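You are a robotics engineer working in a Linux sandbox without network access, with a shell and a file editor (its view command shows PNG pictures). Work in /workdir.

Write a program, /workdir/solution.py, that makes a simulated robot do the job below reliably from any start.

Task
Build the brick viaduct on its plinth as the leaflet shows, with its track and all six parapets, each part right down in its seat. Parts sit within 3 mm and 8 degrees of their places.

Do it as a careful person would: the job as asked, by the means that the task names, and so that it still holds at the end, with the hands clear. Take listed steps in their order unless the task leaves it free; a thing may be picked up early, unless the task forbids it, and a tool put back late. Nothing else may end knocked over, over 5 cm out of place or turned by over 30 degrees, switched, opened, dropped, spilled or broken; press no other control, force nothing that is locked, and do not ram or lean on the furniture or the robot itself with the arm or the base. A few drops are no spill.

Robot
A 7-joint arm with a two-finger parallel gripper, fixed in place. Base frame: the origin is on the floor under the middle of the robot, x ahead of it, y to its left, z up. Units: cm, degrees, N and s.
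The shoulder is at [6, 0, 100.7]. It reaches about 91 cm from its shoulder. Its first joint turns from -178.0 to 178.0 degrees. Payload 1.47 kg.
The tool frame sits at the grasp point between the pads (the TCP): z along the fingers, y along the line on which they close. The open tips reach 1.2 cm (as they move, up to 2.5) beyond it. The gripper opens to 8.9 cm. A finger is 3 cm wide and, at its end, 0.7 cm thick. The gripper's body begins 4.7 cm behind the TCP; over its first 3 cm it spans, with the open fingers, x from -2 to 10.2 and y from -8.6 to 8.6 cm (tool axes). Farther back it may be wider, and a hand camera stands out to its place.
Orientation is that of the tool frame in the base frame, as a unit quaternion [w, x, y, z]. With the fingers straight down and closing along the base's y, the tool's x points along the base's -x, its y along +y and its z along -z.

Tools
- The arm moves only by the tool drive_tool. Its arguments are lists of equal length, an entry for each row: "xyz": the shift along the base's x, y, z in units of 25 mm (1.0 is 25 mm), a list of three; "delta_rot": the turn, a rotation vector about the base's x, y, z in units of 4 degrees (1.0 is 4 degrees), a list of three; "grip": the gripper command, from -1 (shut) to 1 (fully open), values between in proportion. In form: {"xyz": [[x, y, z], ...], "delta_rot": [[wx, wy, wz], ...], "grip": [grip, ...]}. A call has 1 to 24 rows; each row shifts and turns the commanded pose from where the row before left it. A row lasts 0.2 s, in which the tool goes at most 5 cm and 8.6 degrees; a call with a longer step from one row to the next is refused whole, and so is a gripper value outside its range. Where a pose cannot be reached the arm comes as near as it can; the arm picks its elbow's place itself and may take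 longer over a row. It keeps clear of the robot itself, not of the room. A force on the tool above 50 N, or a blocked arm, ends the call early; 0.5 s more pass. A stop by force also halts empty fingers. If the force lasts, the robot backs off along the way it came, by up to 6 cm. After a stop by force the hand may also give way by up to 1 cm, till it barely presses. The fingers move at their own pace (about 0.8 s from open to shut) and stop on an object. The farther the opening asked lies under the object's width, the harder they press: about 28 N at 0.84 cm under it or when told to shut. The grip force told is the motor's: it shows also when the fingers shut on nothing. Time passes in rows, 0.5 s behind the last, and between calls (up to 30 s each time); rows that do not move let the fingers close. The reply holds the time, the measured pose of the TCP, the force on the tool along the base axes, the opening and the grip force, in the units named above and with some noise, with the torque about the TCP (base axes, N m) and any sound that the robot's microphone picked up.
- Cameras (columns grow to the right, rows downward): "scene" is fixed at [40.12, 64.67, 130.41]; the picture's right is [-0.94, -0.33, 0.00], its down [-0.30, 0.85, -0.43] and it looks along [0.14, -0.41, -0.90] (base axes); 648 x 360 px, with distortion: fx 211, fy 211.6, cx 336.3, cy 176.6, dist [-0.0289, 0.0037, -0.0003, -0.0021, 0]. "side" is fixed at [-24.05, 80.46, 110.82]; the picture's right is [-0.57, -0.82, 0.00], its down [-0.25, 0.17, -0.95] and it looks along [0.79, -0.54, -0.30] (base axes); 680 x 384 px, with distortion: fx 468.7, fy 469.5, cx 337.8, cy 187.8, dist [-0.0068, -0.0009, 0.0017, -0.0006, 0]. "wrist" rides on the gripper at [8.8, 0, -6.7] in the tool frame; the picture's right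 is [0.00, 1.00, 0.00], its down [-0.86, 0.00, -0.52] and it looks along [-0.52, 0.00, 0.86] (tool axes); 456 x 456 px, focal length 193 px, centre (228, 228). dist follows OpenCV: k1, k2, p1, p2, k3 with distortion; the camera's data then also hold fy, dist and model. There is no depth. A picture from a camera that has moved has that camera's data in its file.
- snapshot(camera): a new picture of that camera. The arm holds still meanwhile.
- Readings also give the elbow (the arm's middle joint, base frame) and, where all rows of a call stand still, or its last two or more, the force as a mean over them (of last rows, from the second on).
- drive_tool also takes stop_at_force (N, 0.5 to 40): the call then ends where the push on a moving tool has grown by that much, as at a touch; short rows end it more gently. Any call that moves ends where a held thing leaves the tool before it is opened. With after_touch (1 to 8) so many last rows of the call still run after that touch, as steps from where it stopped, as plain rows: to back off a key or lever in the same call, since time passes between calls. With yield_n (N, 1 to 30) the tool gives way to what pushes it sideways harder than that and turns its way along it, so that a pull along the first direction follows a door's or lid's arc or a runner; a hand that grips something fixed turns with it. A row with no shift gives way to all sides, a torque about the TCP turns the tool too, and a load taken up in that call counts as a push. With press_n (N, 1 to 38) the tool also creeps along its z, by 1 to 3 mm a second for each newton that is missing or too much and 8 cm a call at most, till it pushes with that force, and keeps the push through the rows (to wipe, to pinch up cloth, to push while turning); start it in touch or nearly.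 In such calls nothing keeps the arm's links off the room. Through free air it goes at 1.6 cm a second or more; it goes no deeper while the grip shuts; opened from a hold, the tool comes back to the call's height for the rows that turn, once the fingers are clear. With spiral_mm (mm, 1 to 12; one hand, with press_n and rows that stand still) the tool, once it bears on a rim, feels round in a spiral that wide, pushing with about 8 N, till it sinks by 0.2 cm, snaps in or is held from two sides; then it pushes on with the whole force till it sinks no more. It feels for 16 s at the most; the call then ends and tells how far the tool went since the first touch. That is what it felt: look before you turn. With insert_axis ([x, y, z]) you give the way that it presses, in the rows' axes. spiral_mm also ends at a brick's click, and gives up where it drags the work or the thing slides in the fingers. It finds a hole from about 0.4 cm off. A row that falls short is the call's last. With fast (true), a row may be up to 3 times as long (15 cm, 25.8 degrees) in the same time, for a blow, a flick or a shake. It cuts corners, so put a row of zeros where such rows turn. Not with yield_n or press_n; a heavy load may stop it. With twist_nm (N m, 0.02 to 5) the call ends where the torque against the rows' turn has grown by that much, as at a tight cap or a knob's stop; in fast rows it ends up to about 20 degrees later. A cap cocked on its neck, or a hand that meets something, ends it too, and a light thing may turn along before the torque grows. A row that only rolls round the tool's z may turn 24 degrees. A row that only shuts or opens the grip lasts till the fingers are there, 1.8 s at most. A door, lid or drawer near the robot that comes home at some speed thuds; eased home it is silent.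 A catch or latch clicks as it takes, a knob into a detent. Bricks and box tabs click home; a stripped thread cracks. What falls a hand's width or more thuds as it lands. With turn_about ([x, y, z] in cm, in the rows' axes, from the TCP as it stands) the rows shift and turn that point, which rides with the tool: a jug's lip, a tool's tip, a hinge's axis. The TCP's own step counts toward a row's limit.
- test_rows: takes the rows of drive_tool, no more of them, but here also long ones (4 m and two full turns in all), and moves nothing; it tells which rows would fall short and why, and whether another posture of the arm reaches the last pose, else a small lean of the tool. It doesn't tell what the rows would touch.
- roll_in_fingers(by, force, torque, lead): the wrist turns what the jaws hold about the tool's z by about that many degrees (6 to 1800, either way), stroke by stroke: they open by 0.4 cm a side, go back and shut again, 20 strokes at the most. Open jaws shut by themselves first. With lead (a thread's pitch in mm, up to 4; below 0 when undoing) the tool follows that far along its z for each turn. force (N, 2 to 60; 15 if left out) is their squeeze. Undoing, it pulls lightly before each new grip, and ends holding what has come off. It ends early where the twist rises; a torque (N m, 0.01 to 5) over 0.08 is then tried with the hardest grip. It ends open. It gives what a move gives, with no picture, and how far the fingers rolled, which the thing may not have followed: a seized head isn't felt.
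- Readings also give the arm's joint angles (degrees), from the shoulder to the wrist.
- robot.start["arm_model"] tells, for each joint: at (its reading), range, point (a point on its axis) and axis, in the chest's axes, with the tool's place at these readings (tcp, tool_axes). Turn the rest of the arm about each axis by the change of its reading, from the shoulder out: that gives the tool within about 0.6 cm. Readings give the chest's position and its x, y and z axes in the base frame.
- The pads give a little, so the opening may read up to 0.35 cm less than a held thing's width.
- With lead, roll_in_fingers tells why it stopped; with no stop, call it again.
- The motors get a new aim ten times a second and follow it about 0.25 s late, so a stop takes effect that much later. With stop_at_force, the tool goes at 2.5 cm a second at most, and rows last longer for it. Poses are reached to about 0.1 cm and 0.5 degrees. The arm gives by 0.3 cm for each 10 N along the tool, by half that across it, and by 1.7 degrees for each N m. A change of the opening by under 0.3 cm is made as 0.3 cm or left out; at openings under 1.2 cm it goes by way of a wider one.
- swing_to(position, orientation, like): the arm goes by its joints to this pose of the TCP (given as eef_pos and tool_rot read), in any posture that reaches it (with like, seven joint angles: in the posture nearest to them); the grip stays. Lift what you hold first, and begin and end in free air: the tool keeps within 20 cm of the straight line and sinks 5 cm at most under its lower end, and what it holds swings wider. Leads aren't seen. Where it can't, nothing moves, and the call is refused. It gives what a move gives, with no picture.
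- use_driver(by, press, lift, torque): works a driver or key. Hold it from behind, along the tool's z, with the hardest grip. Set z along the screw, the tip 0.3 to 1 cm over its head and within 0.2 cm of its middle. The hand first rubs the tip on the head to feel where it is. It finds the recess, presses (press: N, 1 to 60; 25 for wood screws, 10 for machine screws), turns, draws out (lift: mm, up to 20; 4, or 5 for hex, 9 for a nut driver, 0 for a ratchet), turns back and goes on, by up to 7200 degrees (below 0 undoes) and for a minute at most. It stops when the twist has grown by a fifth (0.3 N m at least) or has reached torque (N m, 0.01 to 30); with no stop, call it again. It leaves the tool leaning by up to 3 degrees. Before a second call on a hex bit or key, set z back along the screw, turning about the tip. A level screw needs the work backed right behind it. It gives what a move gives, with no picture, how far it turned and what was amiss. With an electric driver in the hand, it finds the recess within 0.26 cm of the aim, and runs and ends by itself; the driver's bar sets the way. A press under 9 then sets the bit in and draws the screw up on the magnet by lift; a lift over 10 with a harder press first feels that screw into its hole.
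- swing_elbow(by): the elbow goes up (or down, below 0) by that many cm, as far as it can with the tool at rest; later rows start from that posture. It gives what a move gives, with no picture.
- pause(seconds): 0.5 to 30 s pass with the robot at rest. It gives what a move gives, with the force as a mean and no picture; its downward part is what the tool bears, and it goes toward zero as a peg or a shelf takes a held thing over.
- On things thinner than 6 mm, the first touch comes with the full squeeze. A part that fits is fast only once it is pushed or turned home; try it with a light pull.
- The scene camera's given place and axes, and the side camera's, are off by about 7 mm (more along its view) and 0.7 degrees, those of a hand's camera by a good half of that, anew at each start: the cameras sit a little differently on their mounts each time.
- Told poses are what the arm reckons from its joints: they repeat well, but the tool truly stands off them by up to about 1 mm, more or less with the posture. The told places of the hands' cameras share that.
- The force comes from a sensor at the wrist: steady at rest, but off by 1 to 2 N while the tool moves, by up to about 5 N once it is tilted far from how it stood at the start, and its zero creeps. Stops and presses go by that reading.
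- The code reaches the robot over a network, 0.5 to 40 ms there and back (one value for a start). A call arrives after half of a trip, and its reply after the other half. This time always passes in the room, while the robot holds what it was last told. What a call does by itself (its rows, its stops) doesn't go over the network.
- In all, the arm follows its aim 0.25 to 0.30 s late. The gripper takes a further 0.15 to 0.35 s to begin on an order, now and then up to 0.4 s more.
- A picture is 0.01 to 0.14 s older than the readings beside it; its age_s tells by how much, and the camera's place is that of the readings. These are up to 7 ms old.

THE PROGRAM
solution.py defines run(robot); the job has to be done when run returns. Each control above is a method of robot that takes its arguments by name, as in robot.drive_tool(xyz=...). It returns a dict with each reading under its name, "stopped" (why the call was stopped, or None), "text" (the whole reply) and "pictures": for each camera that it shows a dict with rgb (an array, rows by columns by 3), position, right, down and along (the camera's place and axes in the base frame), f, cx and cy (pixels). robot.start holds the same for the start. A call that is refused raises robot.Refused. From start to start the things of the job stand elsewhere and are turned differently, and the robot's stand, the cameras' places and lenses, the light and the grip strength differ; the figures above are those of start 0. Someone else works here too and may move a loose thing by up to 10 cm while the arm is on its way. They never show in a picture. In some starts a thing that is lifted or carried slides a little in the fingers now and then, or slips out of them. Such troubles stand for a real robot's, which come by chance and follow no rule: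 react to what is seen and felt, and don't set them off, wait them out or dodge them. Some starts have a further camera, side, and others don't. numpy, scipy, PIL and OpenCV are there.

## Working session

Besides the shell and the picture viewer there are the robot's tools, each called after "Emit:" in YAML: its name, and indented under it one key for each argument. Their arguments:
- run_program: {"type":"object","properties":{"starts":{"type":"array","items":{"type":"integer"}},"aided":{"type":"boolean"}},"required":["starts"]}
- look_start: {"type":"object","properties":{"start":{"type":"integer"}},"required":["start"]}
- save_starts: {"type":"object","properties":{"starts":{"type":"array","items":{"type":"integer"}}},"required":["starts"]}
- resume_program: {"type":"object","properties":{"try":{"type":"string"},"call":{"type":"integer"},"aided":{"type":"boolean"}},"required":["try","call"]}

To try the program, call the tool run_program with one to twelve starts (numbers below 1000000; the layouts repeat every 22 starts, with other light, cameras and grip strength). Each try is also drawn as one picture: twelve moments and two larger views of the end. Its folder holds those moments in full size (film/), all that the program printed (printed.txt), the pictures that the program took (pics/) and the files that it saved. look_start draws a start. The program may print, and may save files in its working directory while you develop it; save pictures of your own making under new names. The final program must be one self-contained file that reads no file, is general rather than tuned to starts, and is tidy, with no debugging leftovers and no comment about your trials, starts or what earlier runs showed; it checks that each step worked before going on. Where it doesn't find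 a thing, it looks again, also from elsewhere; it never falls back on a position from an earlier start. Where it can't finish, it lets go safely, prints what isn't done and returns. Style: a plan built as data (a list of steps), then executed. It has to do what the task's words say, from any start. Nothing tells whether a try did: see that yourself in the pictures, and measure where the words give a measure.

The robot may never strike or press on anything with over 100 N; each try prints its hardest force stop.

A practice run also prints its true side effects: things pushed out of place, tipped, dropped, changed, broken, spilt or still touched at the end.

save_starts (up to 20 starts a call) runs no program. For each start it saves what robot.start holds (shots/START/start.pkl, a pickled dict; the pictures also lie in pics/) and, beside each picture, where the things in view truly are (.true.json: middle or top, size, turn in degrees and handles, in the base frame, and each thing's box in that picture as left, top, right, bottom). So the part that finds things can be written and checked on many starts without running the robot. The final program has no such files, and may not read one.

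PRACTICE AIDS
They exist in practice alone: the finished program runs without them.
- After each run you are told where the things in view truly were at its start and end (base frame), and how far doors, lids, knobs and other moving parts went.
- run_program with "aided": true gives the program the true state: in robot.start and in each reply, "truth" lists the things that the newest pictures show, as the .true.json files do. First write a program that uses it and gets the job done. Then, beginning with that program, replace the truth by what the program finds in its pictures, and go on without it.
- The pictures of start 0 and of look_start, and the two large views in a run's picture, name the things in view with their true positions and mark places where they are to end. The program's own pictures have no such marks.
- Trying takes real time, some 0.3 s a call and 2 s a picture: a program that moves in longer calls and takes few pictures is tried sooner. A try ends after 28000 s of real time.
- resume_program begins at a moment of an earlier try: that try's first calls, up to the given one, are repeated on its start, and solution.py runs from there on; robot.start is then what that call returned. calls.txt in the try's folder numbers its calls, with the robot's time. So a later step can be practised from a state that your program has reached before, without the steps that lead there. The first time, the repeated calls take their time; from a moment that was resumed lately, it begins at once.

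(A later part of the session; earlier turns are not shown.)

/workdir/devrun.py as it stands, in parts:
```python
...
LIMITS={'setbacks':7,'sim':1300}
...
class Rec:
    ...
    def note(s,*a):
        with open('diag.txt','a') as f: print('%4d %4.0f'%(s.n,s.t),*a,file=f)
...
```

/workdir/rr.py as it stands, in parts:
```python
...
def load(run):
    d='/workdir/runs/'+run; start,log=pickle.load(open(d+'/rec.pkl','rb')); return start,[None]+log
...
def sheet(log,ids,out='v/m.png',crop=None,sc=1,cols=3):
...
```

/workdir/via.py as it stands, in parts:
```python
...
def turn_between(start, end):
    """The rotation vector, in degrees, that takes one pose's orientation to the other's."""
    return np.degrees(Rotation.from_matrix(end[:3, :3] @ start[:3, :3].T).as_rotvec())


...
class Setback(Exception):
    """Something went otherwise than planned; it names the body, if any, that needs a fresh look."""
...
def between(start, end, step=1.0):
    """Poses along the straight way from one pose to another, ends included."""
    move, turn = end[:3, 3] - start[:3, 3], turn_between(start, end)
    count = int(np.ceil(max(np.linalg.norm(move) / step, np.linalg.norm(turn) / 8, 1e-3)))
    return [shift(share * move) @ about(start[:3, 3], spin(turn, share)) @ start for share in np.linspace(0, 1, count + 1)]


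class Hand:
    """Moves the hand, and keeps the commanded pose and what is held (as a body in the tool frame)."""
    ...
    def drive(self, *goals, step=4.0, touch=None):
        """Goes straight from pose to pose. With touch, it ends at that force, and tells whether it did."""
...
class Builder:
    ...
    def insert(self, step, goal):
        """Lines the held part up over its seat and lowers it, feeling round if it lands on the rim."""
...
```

```bash
cd /workdir; cat > exp3.py <<'E'
"""recovery practice: parts are let fall on their way"""
import numpy as np
def main(via,rec,chance,most=6):
    g=np.random.default_rng(int(abs(rec.start['eef_pos'][0]*100+rec.start['eef_pos'][1]*7+rec.start['pictures']['wrist']['rgb'].sum())))
    swing=via.Hand._swing; drops=[]
    def sw(self,arc,angles):
        if self.held is None or len(drops)>=most or g.random()>chance.get(self.held.kind,0)*0.5**drops.count(self.held.kind): return swing(self,arc,angles)
        drops.append(self.held.kind); way=[self.aim]
        for p in arc[1:]: way+=via.between(way[-1],p,3.5)[1:]
        share=0 if g.random()<0.25 else min(g.uniform(0,1.2),1); k=max(int(share*(len(way)-1))-1,0); end=min(k+3,len(way)-1) if share else 0
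        if k>18: self.drive(*way[1:k-17],step=3.6); way=way[k-18:]; end-=k-18; k=18
        rows=[(b[:3,3]-a[:3,3],via.turn_between(a,b)) for a,b in zip(way[:end],way[1:end+1])]+[(np.zeros(3),np.zeros(3))]*3
        wide=min(self.reading['width']+0.8,8.89); grips=[self.order]*k+[wide]*(len(rows)-k)
        self.reading=self.robot.drive_tool(xyz=[list(m/2.5) for m,_ in rows],delta_rot=[list(t/4) for _,t in rows],grip=[2*x/8.89-1 for x in grips])
        self.order=wide; self.aim=self.pose; lost,self.held=self.load,None; rec.note('DROP',lost.kind,round(share,2))
        raise via.Setback('a %s has left the fingers'%lost.kind,lost)
    via.Hand._swing=sw; via.run(rec)
E
cat > solution.py <<'E'
import sys; sys.path.insert(0,'/workdir')
import devrun,exp3
devrun.LIMITS.update(setbacks=22,sim=2600)
def run(robot): devrun.run(robot,lambda via,rec:exp3.main(via,rec,dict(abutment=.2,pier=.25,arch=.35,deck=.45,track=.6,parapet=.35)))
E
cat dq.sh dg.sh
```

```text
#!/bin/sh
./dg.sh "$1" $2 $3 | grep -v "insert.*gap -\?0.[01]\| judge.*\[-\?0.0[0-9]*\(,-\?0.0[0-9]*\)\?\]\|seat cost [012]\|insert \[0,0\]\| stand .* -\?0.0"
#!/bin/sh
# compact diag: dg.sh run [from] [to]
for d in /workdir/runs/$1; do echo "== $d"; awk -v f=${2:-0} -v t=${3:-99999} '$1>=f && $1<=t' $d/diag.txt | grep -v "confirm\| seen \|REFUSED swing\| gauge -\?0.0" | grep -v "hold \[-\?0.0[0-9]*, -\?0.0[0-9]*, -\?0.0[0-9]*\] \[-\?0\.[0-9], -\?0\.[0-9], -\?0\.[0-9]\]" | grep -v "sight \[.*\] 0\.[5-9]" | sed 's/, /,/g; s/  */ /g; s/PLAN [a-z ]* \([a-z]*(\)/P \1/; s/\(\.[0-9]\)[0-9]\([, ]\)\(.*t[0-9]*)\)/\1\2\3/' | cut -c1-125; done
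```

Emit:
run_program:
  starts: [5,7,11,16]
  aided: true

```text
start 5: the program ran to its end; ended at 1287 s after 810 calls; force stops 0; side effects: none; picture: runs/025_start5/film.png
truly, at the start (base frame, cm): viaduct abutment middle [36.2, 33.9, 81.6], turned -76.0 degrees; viaduct pier middle [29.4, 43.8, 80.6], turned -60.0 degrees; viaduct track middle [38.9, 16.3, 76.3], turned -45.0 degrees; viaduct abutment middle [38.9, 47.4, 81.6], turned -45.0 degrees; viaduct pier middle [35.1, 52.7, 80.6], turned -131.0 degrees; viaduct track middle [50.9, 4.2, 76.3], turned -45.0 degrees; viaduct arch middle [78.5, 7.8, 77.6], turned -45.0 degrees; deck slab middle [15.8, 37.7, 75.8], turned -150.0 degrees; parapet wall middle [61.9, -8.9, 76.4], turned -45.0 degrees; parapet wall middle [70.3, -17.3, 76.4], turned -45.0 degrees; viaduct arch middle [83.6, -17.1, 76.4], turned -119.0 degrees; deck slab middle [24.4, 32.9, 75.8], turned 45.0 degrees; parapet wall middle [64.8, -6.1, 76.4], turned -45.0 degrees; parapet wall middle [85.6, -6.8, 76.0], turned -80.0 degrees; viaduct arch middle [76.7, -2.5, 77.6], turned -45.0 degrees; deck slab middle [30.4, 26.9, 75.8], turned 45.0 degrees
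truly, at the end (base frame, cm): viaduct abutment middle [66.1, 11.0, 83.0], turned 135.0 degrees; viaduct pier middle [52.7, 24.4, 82.0], turned -45.0 degrees; viaduct track middle [38.9, 16.3, 76.3], turned -45.0 degrees; viaduct abutment middle [45.6, 31.5, 83.0], turned -45.0 degrees; viaduct pier middle [59.1, 18.0, 82.0], turned 135.0 degrees; viaduct track middle [51.0, 26.0, 88.5], turned -45.0 degrees; viaduct arch middle [55.9, 21.3, 85.2], turned -45.0 degrees; deck slab middle [55.8, 21.3, 87.8], turned 135.0 degrees; parapet wall middle [61.9, -8.9, 76.4], turned -45.0 degrees; parapet wall middle [51.0, 29.2, 88.8], turned -45.0 degrees; viaduct arch middle [45.3, 41.2, 78.3], turned 105.0 degrees; deck slab middle [49.5, 27.6, 87.8], turned -45.0 degrees; parapet wall middle [57.5, 22.9, 88.8], turned -45.0 degrees; parapet wall middle [85.6, -6.8, 76.0], turned -80.0 degrees; viaduct arch middle [49.5, 27.6, 85.2], turned -45.0 degrees; deck slab middle [30.4, 26.9, 75.8], turned 45.0 degrees
a pier has left the fingers
a arch is not where it was
a arch has left the fingers
the fingers missed a arch
the fingers missed a arch
the fingers missed a arch
CAP
calls 810 sim 1286 real 1037 cpu 100

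start 7: the program ran to its end; ended at 1065 s after 670 calls; force stops 0; side effects: none; picture: runs/025_start7/film.png
truly, at the start (base frame, cm): viaduct abutment middle [22.6, 70.7, 81.6], turned -45.0 degrees; viaduct pier middle [15.0, 62.9, 80.6], turned 144.0 degrees; viaduct track middle [28.3, 33.9, 76.3], turned -45.0 degrees; viaduct abutment middle [29.0, 53.1, 81.6], turned 142.0 degrees; viaduct pier middle [25.0, 64.0, 80.6], turned 158.0 degrees; viaduct track middle [40.3, 21.9, 76.3], turned -45.0 degrees; viaduct arch middle [67.9, 25.5, 77.6], turned -45.0 degrees; deck slab middle [6.2, 56.1, 75.8], turned -94.0 degrees; parapet wall middle [51.3, 8.8, 76.4], turned -45.0 degrees; parapet wall middle [67.6, -3.8, 74.8], turned 18.0 degrees; viaduct arch middle [85.6, 14.6, 76.4], turned 62.0 degrees; deck slab middle [13.8, 50.6, 75.8], turned 45.0 degrees; parapet wall middle [54.2, 11.6, 76.4], turned -45.0 degrees; parapet wall middle [62.5, 3.3, 76.4], turned -45.0 degrees; viaduct arch middle [60.1, 20.2, 77.6], turned 45.0 degrees; deck slab middle [19.8, 44.5, 75.8], turned 45.0 degrees
truly, at the end (base frame, cm): viaduct abutment middle [55.5, 28.6, 83.0], turned 134.0 degrees; viaduct pier middle [42.1, 42.1, 82.0], turned 135.0 degrees; viaduct track middle [40.5, 43.8, 88.5], turned -45.0 degrees; viaduct abutment middle [35.0, 49.2, 83.0], turned -45.0 degrees; viaduct pier middle [48.5, 35.7, 82.0], turned 135.0 degrees; viaduct track middle [50.1, 34.1, 88.5], turned -45.0 degrees; viaduct arch middle [38.9, 45.4, 85.2], turned -45.0 degrees; deck slab middle [45.2, 39.0, 87.8], turned -45.0 degrees; parapet wall middle [37.3, 43.7, 88.8], turned -45.0 degrees; parapet wall middle [43.5, 37.4, 88.8],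 turned -45.0 degrees; viaduct arch middle [51.6, 32.6, 85.2], turned 135.0 degrees; deck slab middle [38.9, 45.4, 87.8], turned 135.0 degrees; parapet wall middle [53.2, 34.1, 88.8], turned -45.0 degrees; parapet wall middle [46.9, 40.6, 88.8], turned -45.0 degrees; viaduct arch middle [45.2, 39.0, 85.2], turned 135.0 degrees; deck slab middle [51.6, 32.5, 87.8], turned 134.0 degrees
a arch has left the fingers
a parapet has left the fingers
the far middle parapet is not down in its seat
a parapet is not where it was
the viaduct is built
calls 670 sim 1065 real 981 cpu 69

start 11: the program ran to its end; ended at 1889 s after 1223 calls; force stops 0; side effects: none; picture: runs/025_start11/film.png
truly, at the start (base frame, cm): viaduct abutment middle [24.8, 59.4, 81.6], turned 110.0 degrees; viaduct pier middle [11.8, 59.2, 80.6], turned -138.0 degrees; viaduct track middle [21.2, 33.9, 76.3], turned -45.0 degrees; viaduct abutment middle [21.2, 65.1, 81.6], turned -45.0 degrees; viaduct pier middle [15.1, 72.2, 80.6], turned -45.0 degrees; viaduct track middle [33.2, 21.9, 76.3], turned -45.0 degrees; viaduct arch middle [60.8, 25.5, 77.6], turned -45.0 degrees; deck slab middle [0.4, 59.8, 75.8], turned 29.0 degrees; parapet wall middle [53.2, 8.8, 76.0], turned -47.0 degrees; parapet wall middle [52.6, 0.4, 76.4], turned -45.0 degrees; viaduct arch middle [69.1, 14.9, 77.6], turned 128.0 degrees; deck slab middle [6.7, 50.6, 75.8], turned 45.0 degrees; parapet wall middle [68.9, 4.1, 74.8], turned 90.0 degrees; parapet wall middle [55.4, 3.3, 76.4], turned -45.0 degrees; viaduct arch middle [53.0, 19.4, 77.6], turned -32.0 degrees; deck slab middle [19.2, 54.2, 75.8], turned -47.0 degrees
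truly, at the end (base frame, cm): viaduct abutment middle [48.5, 28.7, 83.0], turned 135.0 degrees; viaduct pier middle [41.4, 35.7, 82.0], turned 135.0 degrees; viaduct track middle [33.4, 43.8, 88.5], turned -45.0 degrees; viaduct abutment middle [27.9, 49.2, 83.0], turned -45.0 degrees; viaduct pier middle [35.0, 42.1, 82.0], turned 135.0 degrees; viaduct track middle [42.9, 34.2, 88.5], turned -45.0 degrees; viaduct arch middle [31.8, 45.3, 85.2], turned -45.0 degrees; deck slab middle [31.8, 45.3, 87.8], turned -45.0 degrees; parapet wall middle [30.2, 43.7, 88.8], turned -45.0 degrees; parapet wall middle [36.7, 37.4, 88.8], turned -45.0 degrees; viaduct arch middle [44.6, 32.6, 85.2], turned 135.0 degrees; deck slab middle [44.6, 32.6, 87.8], turned 135.0 degrees; parapet wall middle [42.9, 31.0, 88.8], turned -45.0 degrees; parapet wall middle [46.2, 34.2, 88.8], turned -45.0 degrees; viaduct arch middle [38.3, 38.9, 85.2], turned -45.0 degrees; deck slab middle [38.2, 39.0, 87.8], turned -45.0 degrees
a abutment has left the fingers
a arch has left the fingers
no arch is in sight
no arch is in sight
the fingers missed a arch
a deck has left the fingers
calls 1223 sim 1889 real 1804 cpu 124

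start 16: the program ran to its end; ended at 1491 s after 985 calls; force stops 0; side effects: none; picture: runs/025_start16/film.png
truly, at the start (base frame, cm): viaduct abutment middle [22.6, 63.6, 81.6], turned -45.0 degrees; viaduct pier middle [17.3, 54.5, 80.6], turned -1.0 degrees; viaduct track middle [28.3, 26.9, 76.3], turned -45.0 degrees; viaduct abutment middle [28.3, 58.0, 81.6], turned -45.0 degrees; viaduct pier middle [25.2, 48.6, 80.6], turned -171.0 degrees; viaduct track middle [40.3, 14.8, 76.3], turned -45.0 degrees; viaduct arch middle [67.9, 18.4, 77.6], turned -45.0 degrees; deck slab middle [0.4, 49.0, 75.6], turned -110.0 degrees; parapet wall middle [51.3, 1.7, 76.4], turned -45.0 degrees; parapet wall middle [59.7, -6.6, 76.4], turned -45.0 degrees; viaduct arch middle [81.1, 8.3, 77.0], turned -158.0 degrees; deck slab middle [13.8, 43.5, 75.8], turned 45.0 degrees; parapet wall middle [61.9, 13.4, 76.0], turned 3.0 degrees; parapet wall middle [62.5, -3.8, 76.4], turned -45.0 degrees; viaduct arch middle [72.4, -0.4, 77.0], turned -71.0 degrees; deck slab middle [20.8, 39.2, 75.8], turned -137.0 degrees
truly, at the end (base frame, cm): viaduct abutment middle [55.5, 21.6, 83.0], turned 135.0 degrees; viaduct pier middle [42.1, 35.0, 82.0], turned -45.0 degrees; viaduct track middle [40.5, 36.7, 88.5], turned -46.0 degrees; viaduct abutment middle [35.0, 42.1, 83.0], turned -45.0 degrees; viaduct pier middle [48.5, 28.6, 82.0], turned 135.0 degrees; viaduct track middle [50.1, 27.0, 88.5], turned -45.0 degrees; viaduct arch middle [38.9, 38.3, 85.2], turned -45.0 degrees; deck slab middle [38.9, 38.3, 87.8], turned -45.0 degrees; parapet wall middle [37.3, 36.7, 88.8], turned -45.0 degrees; parapet wall middle [40.6, 39.9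, 88.8], turned -45.0 degrees; viaduct arch middle [51.6, 25.5, 85.2], turned 135.0 degrees; deck slab middle [51.6, 25.4, 87.8], turned -45.0 degrees; parapet wall middle [50.0, 23.8, 88.8], turned 135.0 degrees; parapet wall middle [46.9, 33.4, 88.8], turned -45.0 degrees; viaduct arch middle [45.3, 31.8, 85.2], turned -45.0 degrees; deck slab middle [45.3, 31.8, 87.8], turned 135.0 degrees
a abutment has left the fingers
a arch has left the fingers
a deck has left the fingers
a deck has left the fingers
a track has left the fingers
a parapet has left the fingers
calls 985 sim 1491 real 1438 cpu 108
```

```bash
cd /workdir; ./dq.sh 025_start5 | head -50;  ./dq.sh 025_start7
```

```text
== /workdir/runs/025_start5
 134 253 DROP pier 1
 134 253 !! a pier has left the fingers
 148 275 P pie(8.1,0.79,5.71 y175 t55) pie(-30.00,0.50,5.45 y-60 t0) cost 2.9 w4.9 o6.7 t13>46 sq1
 226 400 sight [-0.0,0.11,-0.0] 0.1 
 226 400 !! a arch is not where it was
 281 486 P arc(46.6,-7.48,1.20 y106 t0) arc(-33.00,5.50,2.40 y-90 t0) cost 4.2 w4.2 o6.0 t25>25 sq0
 292 502 hold [-0.04,-0.16,0.06] [0.1,1.0,2.3] [0.87,0.31,0.55,0.78,1.15,0.63,0.8] e[0.03,0.06,0.06] t0
 319 549 DROP arch 0.42
 319 549 !! a arch has left the fingers
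 339 580 P arc(-20.3,7.82,3.17 y152 t90) arc(-30.00,0.50,4.14 y60 t90) cost 6.3 w1.2 o3.0 t38>70 sq1
 346 591 !! the fingers missed a arch
 358 608 P arc(-20.4,7.58,3.22 y152 t90) arc(-30.00,0.50,4.14 y60 t90) cost 6.5 w1.2 o3.0 t38>70 sq1
 364 617 !! the fingers missed a arch
 377 634 P arc(-20.5,7.55,3.24 y152 t90) arc(-36.00,0.50,4.14 y60 t90) cost 7.8 w1.2 o3.0 t38>70 sq1
 384 644 !! the fingers missed a arch
 393 657 P arc(-20.7,7.31,3.20 y151 t90) arc(-30.00,0.50,4.14 y60 t90) cost 7.6 w1.2 o3.0 t38>70 sq1
 401 671 !! the fingers missed a arch
 412 687 P arc(-20.8,7.17,3.17 y150 t91) arc(-30.00,0.50,4.14 y60 t90) cost 7.8 w1.2 o3.0 t37>70 sq1
 418 699 !! the fingers missed a arch
 429 713 P arc(-20.8,7.15,3.11 y151 t91) arc(-30.00,0.50,4.14 y60 t90) cost 9.0 w1.2 o3.0 t37>70 sq1
 436 726 !! the fingers missed a arch
 447 741 P arc(-20.9,7.08,3.17 y150 t90) arc(-30.00,0.50,4.14 y60 t90) cost 8.0 w1.2 o3.0 t37>70 sq1
 453 753 !! the fingers missed a arch
 464 771 P arc(-20.9,7.05,3.18 y150 t90) arc(-30.00,0.50,4.14 y60 t90) cost 9.3 w1.2 o3.0 t37>70 sq1
 471 782 !! the fingers missed a arch
 480 796 P arc(-21.1,6.97,3.13 y150 t90) arc(-30.00,0.50,4.14 y60 t90) cost 9.4 w1.2 o3.0 t37>70 sq1
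 487 807 !! the fingers missed a arch
 500 824 P arc(-21.1,6.97,3.17 y150 t90) arc(-30.00,0.50,4.14 y60 t90) cost 10.8 w1.2 o3.0 t37>70 sq1
 507 834 !! the fingers missed a arch
 519 850 P arc(-21.2,6.88,3.16 y151 t90) arc(-30.00,0.50,4.14 y60 t90) cost 10.5 w1.2 o3.0 t37>70 sq1
 526 860 !! the fingers missed a arch
 537 874 P arc(-21.2,6.81,3.14 y150 t91) arc(-30.00,0.50,4.14 y60 t90) cost 10.7 w1.2 o3.0 t37>70 sq1
 545 888 !! the fingers missed a arch
 556 903 P arc(-21.2,6.83,3.17 y150 t90) arc(-36.00,0.50,4.14 y60 t90) cost 12.2 w1.2 o3.0 t37>70 sq1
 563 917 !! the fingers missed a arch
 572 930 P arc(-21.3,6.70,3.13 y150 t91) arc(-30.00,0.50,4.14 y60 t90) cost 11.0 w1.2 o3.0 t37>70 sq1
 579 942 !! the fingers missed a arch
 590 961 P arc(-21.3,6.71,3.15 y150 t91) arc(-30.00,0.50,4.14 y60 t90) cost 10.9 w1.2 o3.0 t37>70 sq1
 596 971 !! the fingers missed a arch
 607 986 P arc(-21.4,6.73,3.14 y151 t90) arc(-36.00,0.50,4.14 y60 t90) cost 12.2 w1.2 o3.0 t37>70 sq1
 614 998 !! the fingers missed a arch
 625 1014 P arc(-21.5,6.66,3.11 y150 t90) arc(-36.00,0.50,4.14 y60 t90) cost 12.2 w1.2 o3.0 t37>70 sq1
 632 1024 !! the fingers missed a arch
 645 1042 P arc(-21.5,6.66,3.15 y150 t90) arc(-30.00,0.50,4.14 y60 t90) cost 12.3 w1.2 o3.0 t37>70 sq1
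 651 1052 !! the fingers missed a arch
 810 1286 DROP parapet 0
 810 1286 !! a parapet has left the fingers
== /workdir/runs/025_start7
 193 326 P arc(45.7,11.27,1.20 y107 t0) arc(33.00,5.50,2.40 y60 t0) cost 4.0 w4.3 o6.1 t25>25 sq0
 204 346 hold [-0.0,0.04,0.05] [-1.7,-1.2,2.1] [0.75,0.32,0.4,0.42,0.6,0.91,0.63,0.56] e[-0.0,-0.05,0.01] t0
 205 349 DROP arch 0.34
 205 349 !! a arch has left the fingers
 405 648 DROP parapet 1
 405 648 !! a parapet has left the fingers
 422 674 rub 0.44
 426 683 judge par(0.2,2.33,13.60 y-1 t0) 0 [0.11,0.45] e[-0.04,-0.0,-0.17] t4
 426 683 !! the far middle parapet is not down in its seat
 572 907 P par(45.8,-3.74,-0.22 y37 t95) par(-33.00,-7.00,4.39 y-150 t90) cost 8.0 w1.7 o3.5 t24>58 sq1
 575 915 sight [0.05,0.02,0.0] 0.15 
 575 915 !! a parapet is not where it was
 590 939 P par(50.2,-10.06,-0.91 y45 t90) par(-33.00,-14.50,4.39 y-120 t90) cost 8.5 w1.7 o3.5 t44>46 sq1
 619 988 P par(-33.0,-14.57,4.39 y78 t90) seat cost 6.5 w0.6 o2.4 t58>32 sq1
 670 1065 !! the viaduct is built
```

```bash
cd /workdir; python rr.py 025_start5 339-347; python -c "
import rr
s,l=rr.load('025_start5'); rr.sheet(l,[335,337,339,343,351,353],sc=1.1)"; ./dq.sh 025_start11 ; ./dq.sh 025_start16
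```

```text
339 snapshot
340 drive d[0.0, 0.0, 0.0] n1 g2.98  t583 [46.82, 42.14, 90.17] w 3.05 0.1 F [0.0, 0.0, 0.0]  
341 swing  t584 [44.23, 44.13, 87.89] w 3.05 0.0 F [-0.4, -0.2, 0.5]  
342 drive d[0.0, 0.0, -4.0] n2 g2.98  t586 [44.2, 44.17, 83.85] w 3.05 0.1 F [-0.5, 0.0, 0.3]  
343 snapshot
344 drive d[-0.06, -0.07, -0.0] n1 g2.98  t586 [44.18, 44.07, 83.97] w 3.05 0.1 F [-0.4, 0.0, 0.9]  
345 drive d[0.73, -2.34, -3.16] n11 g2.98 5 t589 [44.91, 41.73, 80.72] w 3.05 0.1 F [-0.5, -0.1, 0.7]  
346 drive d[0.0, 0.0, 0.0] n1 g0.00  t591 [44.91, 41.73, 80.75] w 1.65 27.5 F [-0.4, -0.2, 1.3]  
347 drive d[0.0, 0.0, 0.0] n1 g2.85  t592 [44.91, 41.73, 80.74] w 2.83 0.0 F [-0.5, -0.3, 0.8]  

== /workdir/runs/025_start11
 76 140 STOP stopped in row 6: the held thing left the tool; the commanded pose is now the measured one
 76 140 !! a abutment has left the fingers
 90 170 P abu(-23.7,14.59,2.01 y175 t96) abu(-30.00,5.50,3.26 y-80 t96) cost 16.9 w4.0 o5.8 t4>4 sq1
 121 228 P pie(-39.9,7.22,5.45 y0 t0) pie(-21.00,-12.00,5.45 y120 t0) cost 1.0 w4.9 o6.7 t10>10 sq1
 133 245 hold [0.11,0.01,0.03] [0.1,-0.3,-0.0] [1.18,0.67,1.0,1.1,0.84] e[-0.07,0.01,-0.14] t0
 157 281 P abu(-29.8,5.58,2.60 y-79 t90) abu(-12.00,-9.50,6.45 y-90 t0) cost 5.3 w4.0 o5.8 t20>70 sq1
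 257 422 insert [0,1] gap 0.72 seat [0.05,-0.01]
 262 427 insert [0,2] gap 0.61 seat [0.04,-0.02]
 267 431 insert [0,3] gap 0.76 seat [0.05,-0.03]
 272 436 insert [0,4] gap 0.78 seat [0.04,-0.04]
 319 504 DROP arch 0.66
 319 504 !! a arch has left the fingers
 329 517 MISSING ['arch']
 360 553 MISSING ['arch']
 377 574 MISSING ['arch']
 382 584 judge arc(0.0,-0.02,9.95 y-0 t0) 0 [-inf] 
 400 610 hold [0.01,0.01,0.31] [0.0,-0.4,0.0] [0.81,0.46,0.7,1.02,1.07,0.92] e[-0.06,0.0,0.09] t0
 415 634 judge arc(9.0,-0.05,9.95 y0 t0) 0 [-inf] 
 415 634 !! no arch is in sight
 448 676 MISSING ['arch']
 465 697 MISSING ['arch']
 471 708 judge arc(9.0,-0.05,9.95 y0 t0) 0 [-inf] 
 471 708 !! no arch is in sight
 503 754 MISSING ['arch']
 522 775 MISSING ['deck']
 530 793 MISSING ['deck']
 530 793 P arc(12.5,14.84,0.80 y1 t90) arc(-33.00,5.50,2.00 y-74 t90) cost 15.0 w5.2 o5.9 t7>7 sq0
 540 810 hold [0.03,-0.05,0.06] [1.3,0.4,-0.3] [0.61,0.44,0.51,0.47,0.66,0.41,0.49] e[0.14,0.27,-0.11] t90
 548 825 stand arc(-33.0,5.53,1.90 y-73 t91) -0.16
 569 861 P arc(-33.2,5.60,2.00 y-66 t90) arc(-36.00,0.50,4.14 y60 t90) cost 5.5 w1.2 o3.0 t32>58 sq1
 577 876 !! the fingers missed a arch
 586 892 P arc(-33.1,5.48,2.00 y-62 t90) arc(-36.00,0.50,4.14 y120 t90) cost 5.0 w4.8 o6.6 t46>44 sq1
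 615 939 P arc(-36.1,0.59,4.14 y-68 t90) seat cost 5.6 w4.0 o5.8 t58>32 sq1
 653 1004 DROP deck 0.91
 653 1004 !! a deck has left the fingers
 703 1073 DROP deck 0.13
 703 1073 !! a deck has left the fingers
 715 1093 sight [0.11,-0.08,0.0] 0.1 
 715 1093 !! a deck is not where it was
 725 1106 P dec(-36.2,-8.18,0.60 y63 t0) None
 725 1106 !! the deck can be neither grasped nor pushed
 732 1124 P dec(-36.2,-8.17,0.60 y63 t0) None
 732 1124 !! the deck can be neither grasped nor pushed
 739 1136 P dec(-36.2,-8.14,0.60 y63 t0) None
 739 1136 !! the deck can be neither grasped nor pushed
 746 1147 P dec(-36.2,-8.15,0.60 y63 t0) None
 746 1147 !! the deck can be neither grasped nor pushed
 819 1251 DROP track 0
 819 1251 !! a track has left the fingers
 858 1310 P tra(8.5,-15.52,1.10 y-0 t0) seat cost 3.0 w2.5 o4.3 t0>0 sq1
 871 1328 STOP stopped in row 4: the held thing left the tool; the commanded pose is now the measured one
 871 1328 !! a track has left the fingers
 879 1341 P tra(8.4,-15.68,1.10 y-0 t0) seat cost 3.1 w2.5 o4.3 t0>0 sq1
 892 1365 DROP track 0.99
 892 1365 !! a track has left the fingers
 901 1378 P tra(6.6,-0.41,13.49 y-0 t7) tra(-33.00,-14.50,0.57 y-45 t7) cost 10.0 w2.6 o4.4 t0>0 sq0
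 907 1390 !! the fingers missed a track
 970 1491 DROP parapet 0
 970 1491 !! a parapet has left the fingers
 988 1522 STOP the held thing left the tool; the commanded pose is now the measured one
 988 1522 !! a parapet has left the fingers
1148 1772 P par(20.5,7.93,0.29 y159 t90) par(-33.00,-14.50,4.39 y-60 t90) cost 8.0 w1.7 o3.5 t20>70 sq1
1177 1820 P par(-33.0,-14.44,4.39 y66 t90) seat cost 6.7 w0.6 o2.4 t58>32 sq1
1223 1889 !! the viaduct is built
== /workdir/runs/025_start16
 48 104 sight [-0.07,0.07,-0.0] 0.46 e[-0.14,-0.01,0.04] t0
 54 113 DROP abutment 0.09
 54 113 !! a abutment has left the fingers
 92 171 P abu(-45.0,5.86,1.89 y173 t96) abu(-33.00,5.50,2.71 y-172 t96) cost 15.5 w4.9 o6.7 t4>4 sq1
 110 203 stand abu(-32.9,5.48,2.81 y7 t96) 0.1
 122 215 P abu(-32.9,5.44,2.00 y-165 t90) abu(-39.00,-9.50,6.45 y-120 t0) cost 5.1 w4.9 o6.7 t20>70 sq1
 126 221 sight [-0.06,0.03,0.01] 0.49 e[-0.1,-0.08,-0.01] t90
 137 238 hold [-0.55,0.0,0.52] [0.0,-5.8,-0.0] [0.45,0.36,0.51,0.48,0.5,0.42] e[-0.21,-0.21,0.02] t4
 240 390 STOP stopped in row 5: the held thing left the tool; the commanded pose is now the measured one
 240 390 !! a arch has left the fingers
 297 488 hold [0.02,0.0,0.39] [-0.0,-1.4,-0.0] [0.72,0.85,0.9,0.63,0.79] e[0.02,0.02,0.08] t1
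 300 495 insert [0,1] gap 0.21 seat [-0.05,0.01]
 328 534 hold [-0.12,-0.0,0.47] [-0.0,4.2,0.0] [0.55,0.58,0.65,0.57,0.58] e[-0.37,0.0,0.39] t9
 333 539 hold [0.06,0.0,0.23] [-0.0,3.1,-0.0] [0.78,0.29,0.37,0.68,0.85,0.73] e[-0.2,0.06,0.17] t4
 336 546 insert [0,1] gap 0.31 seat [-0.04,0.02]
 379 610 DROP deck 0.44
 379 610 !! a deck has left the fingers
 449 704 P dec(-25.5,-9.26,0.60 y124 t180) dec(-33.00,-7.00,4.46 y-120 t90) cost 5.6 w5.6 o7.4 t20>70 sq1
 462 721 DROP deck 0
 462 721 !! a deck has left the fingers
 473 737 P dec(-25.5,-9.28,0.60 y124 t180) dec(-33.00,-7.00,4.46 y-120 t90) cost 5.7 w5.6 o7.4 t32>58 sq1
 499 782 P dec(-32.9,-6.98,4.46 y-141 t90) dec(-33.00,-7.00,4.46 y174 t90) cost 11.6 w5.6 o7.4 t0>0 sq1
 525 820 P dec(-32.9,-7.01,4.46 y130 t90) seat cost 5.5 w5.6 o7.4 t58>32 sq1
 545 847 insert [0,1] gap 1.87 seat [-0.05,0.05]
 550 850 insert [1,1] gap 1.89 seat [-0.02,0.06]
 555 854 insert [2,1] gap 1.85 seat [-0.04,0.05]
 557 854 hold [-0.01,-0.0,0.01] [-0.0,1.0,0.0] [0.86,0.66,0.73,0.45,0.67] e[-0.16,-0.01,-0.02] t1
 568 869 P tra(-8.4,-15.47,1.10 y-0 t0) seat cost 3.0 w2.5 o4.3 t0>0 sq1
 619 939 DROP track 0.29
 619 939 !! a track has left the fingers
 777 1172 DROP parapet 0.75
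 777 1172 !! a parapet has left the fingers
 786 1181 P par(7.2,-2.14,13.64 y12 t100) par(-33.00,-7.00,4.39 y-180 t90) cost 8.2 w1.7 o3.5 t32>58 sq1
 801 1205 hold [-0.15,0.01,0.23] [-0.0,0.1,-0.0] [0.73,0.43,0.62,0.74,0.56] e[-0.04,0.02,-0.18] t90
 804 1210 stand par(-32.9,-6.94,4.22 y-127 t90) -0.19
 890 1340 P par(-32.7,-6.98,4.39 y86 t90) par(-33.00,-7.00,4.39 y-139 t90) cost 11.2 w0.6 o2.4 t0>0 sq1
 914 1378 P par(-32.9,-7.11,4.39 y-150 t90) par(-33.00,-7.00,4.39 y75 t90) cost 11.3 w0.6 o2.4 t0>0 sq1
 938 1422 P par(-32.9,-6.93,4.39 y-82 t90) seat cost 6.9 w0.6 o2.4 t58>32 sq1
 985 1491 !! the viaduct is built
```

View /workdir/v/m.png

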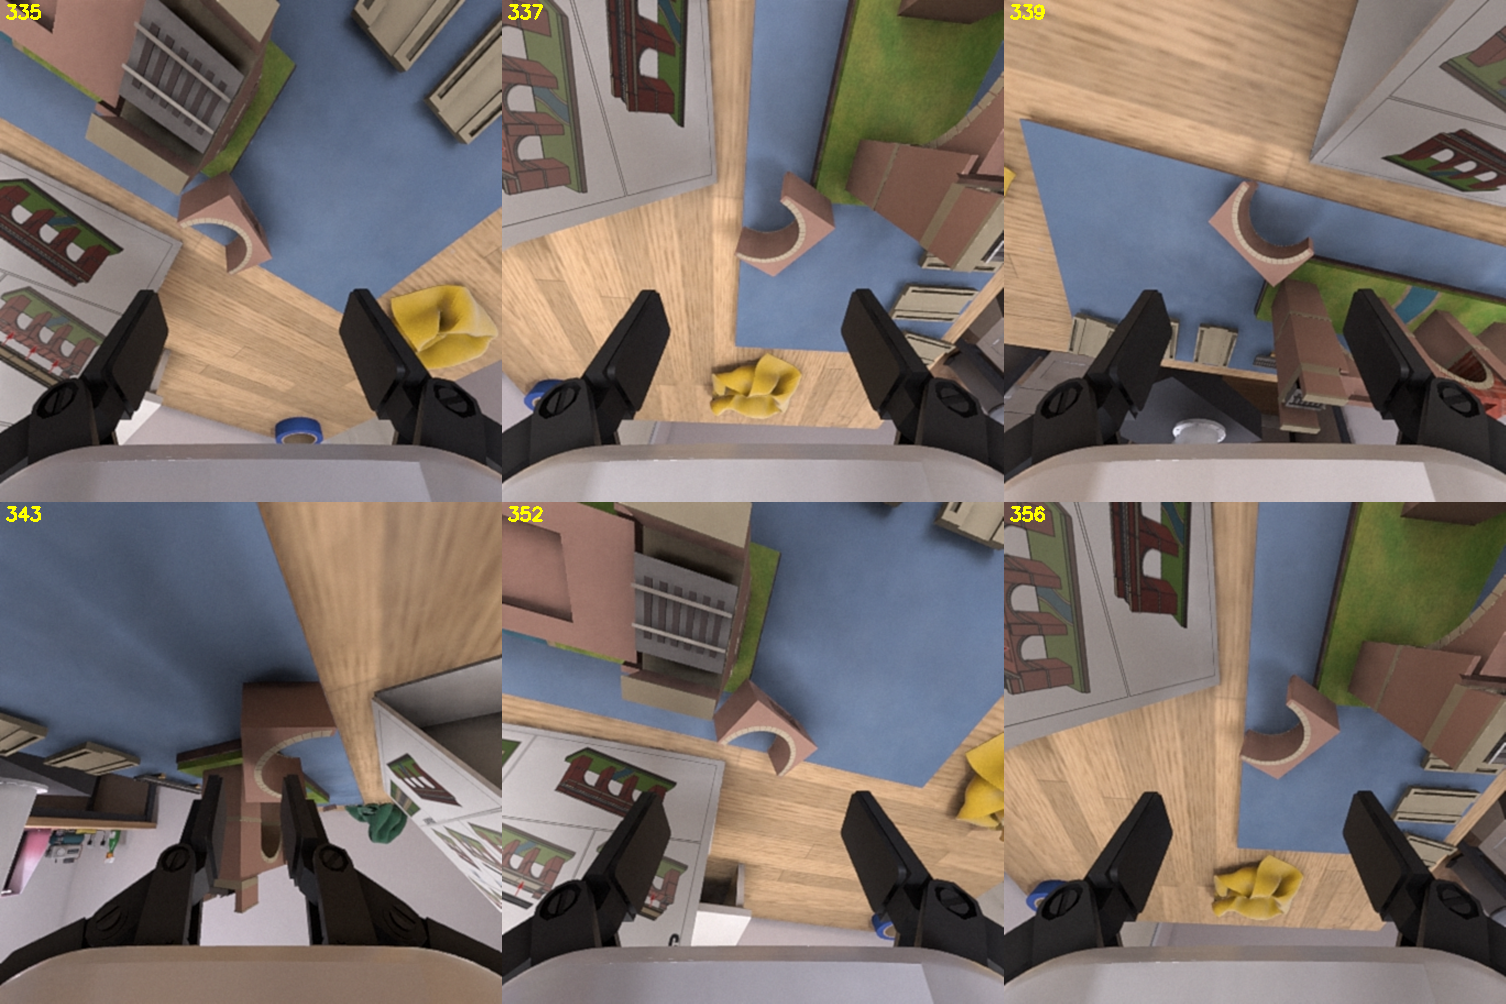

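```bash
cd /workdir; python rr.py 025_start11 577-577; python q12.py 025_start11 329 360 377 448 522; python -c "
import rr
s,l=rr.load('025_start11'); rr.sheet(l,[325,327,329,346,348,724],sc=1.1)"
```

```text
577 drive d[0.0, 0.0, 0.0] n1 g0.00  t876 [19.96, 64.82, 80.68] w 1.51 27.9 F [-1.2, -0.6, 1.1]  

025_start11 329 missing ['arch'] doubt set() [] 0s
   confirm arc(12.44,14.44,1.20 y1 t0) [2.0000e-02 4.8000e-01 2.0436e+02]
025_start11 360 missing ['arch'] doubt set() [] 2s
025_start11 377 missing ['arch'] doubt set() [] 1s
   confirm arc(12.44,14.43,1.20 y1 t0) [3.0000e-02 4.6000e-01 1.9925e+02]
025_start11 448 missing ['arch'] doubt set() [] 2s
   confirm dec(-24.25,-2.62,0.60 y-2 t0) [ -0.28   0.76 176.44]
   confirm arc(12.41,14.79,0.80 y2 t90) [  0.21   0.68 190.15]
025_start11 522 missing ['deck'] doubt set() ['arc(12.41,14.79,0.80 y2 t90)'] 3s
  plan arc(12.41,14.79,0.80 y2 t90) -> arc(-33.00,5.50,2.00 y107 t90) cost 15.0 w5.2 o5.9 t6 sq0
```

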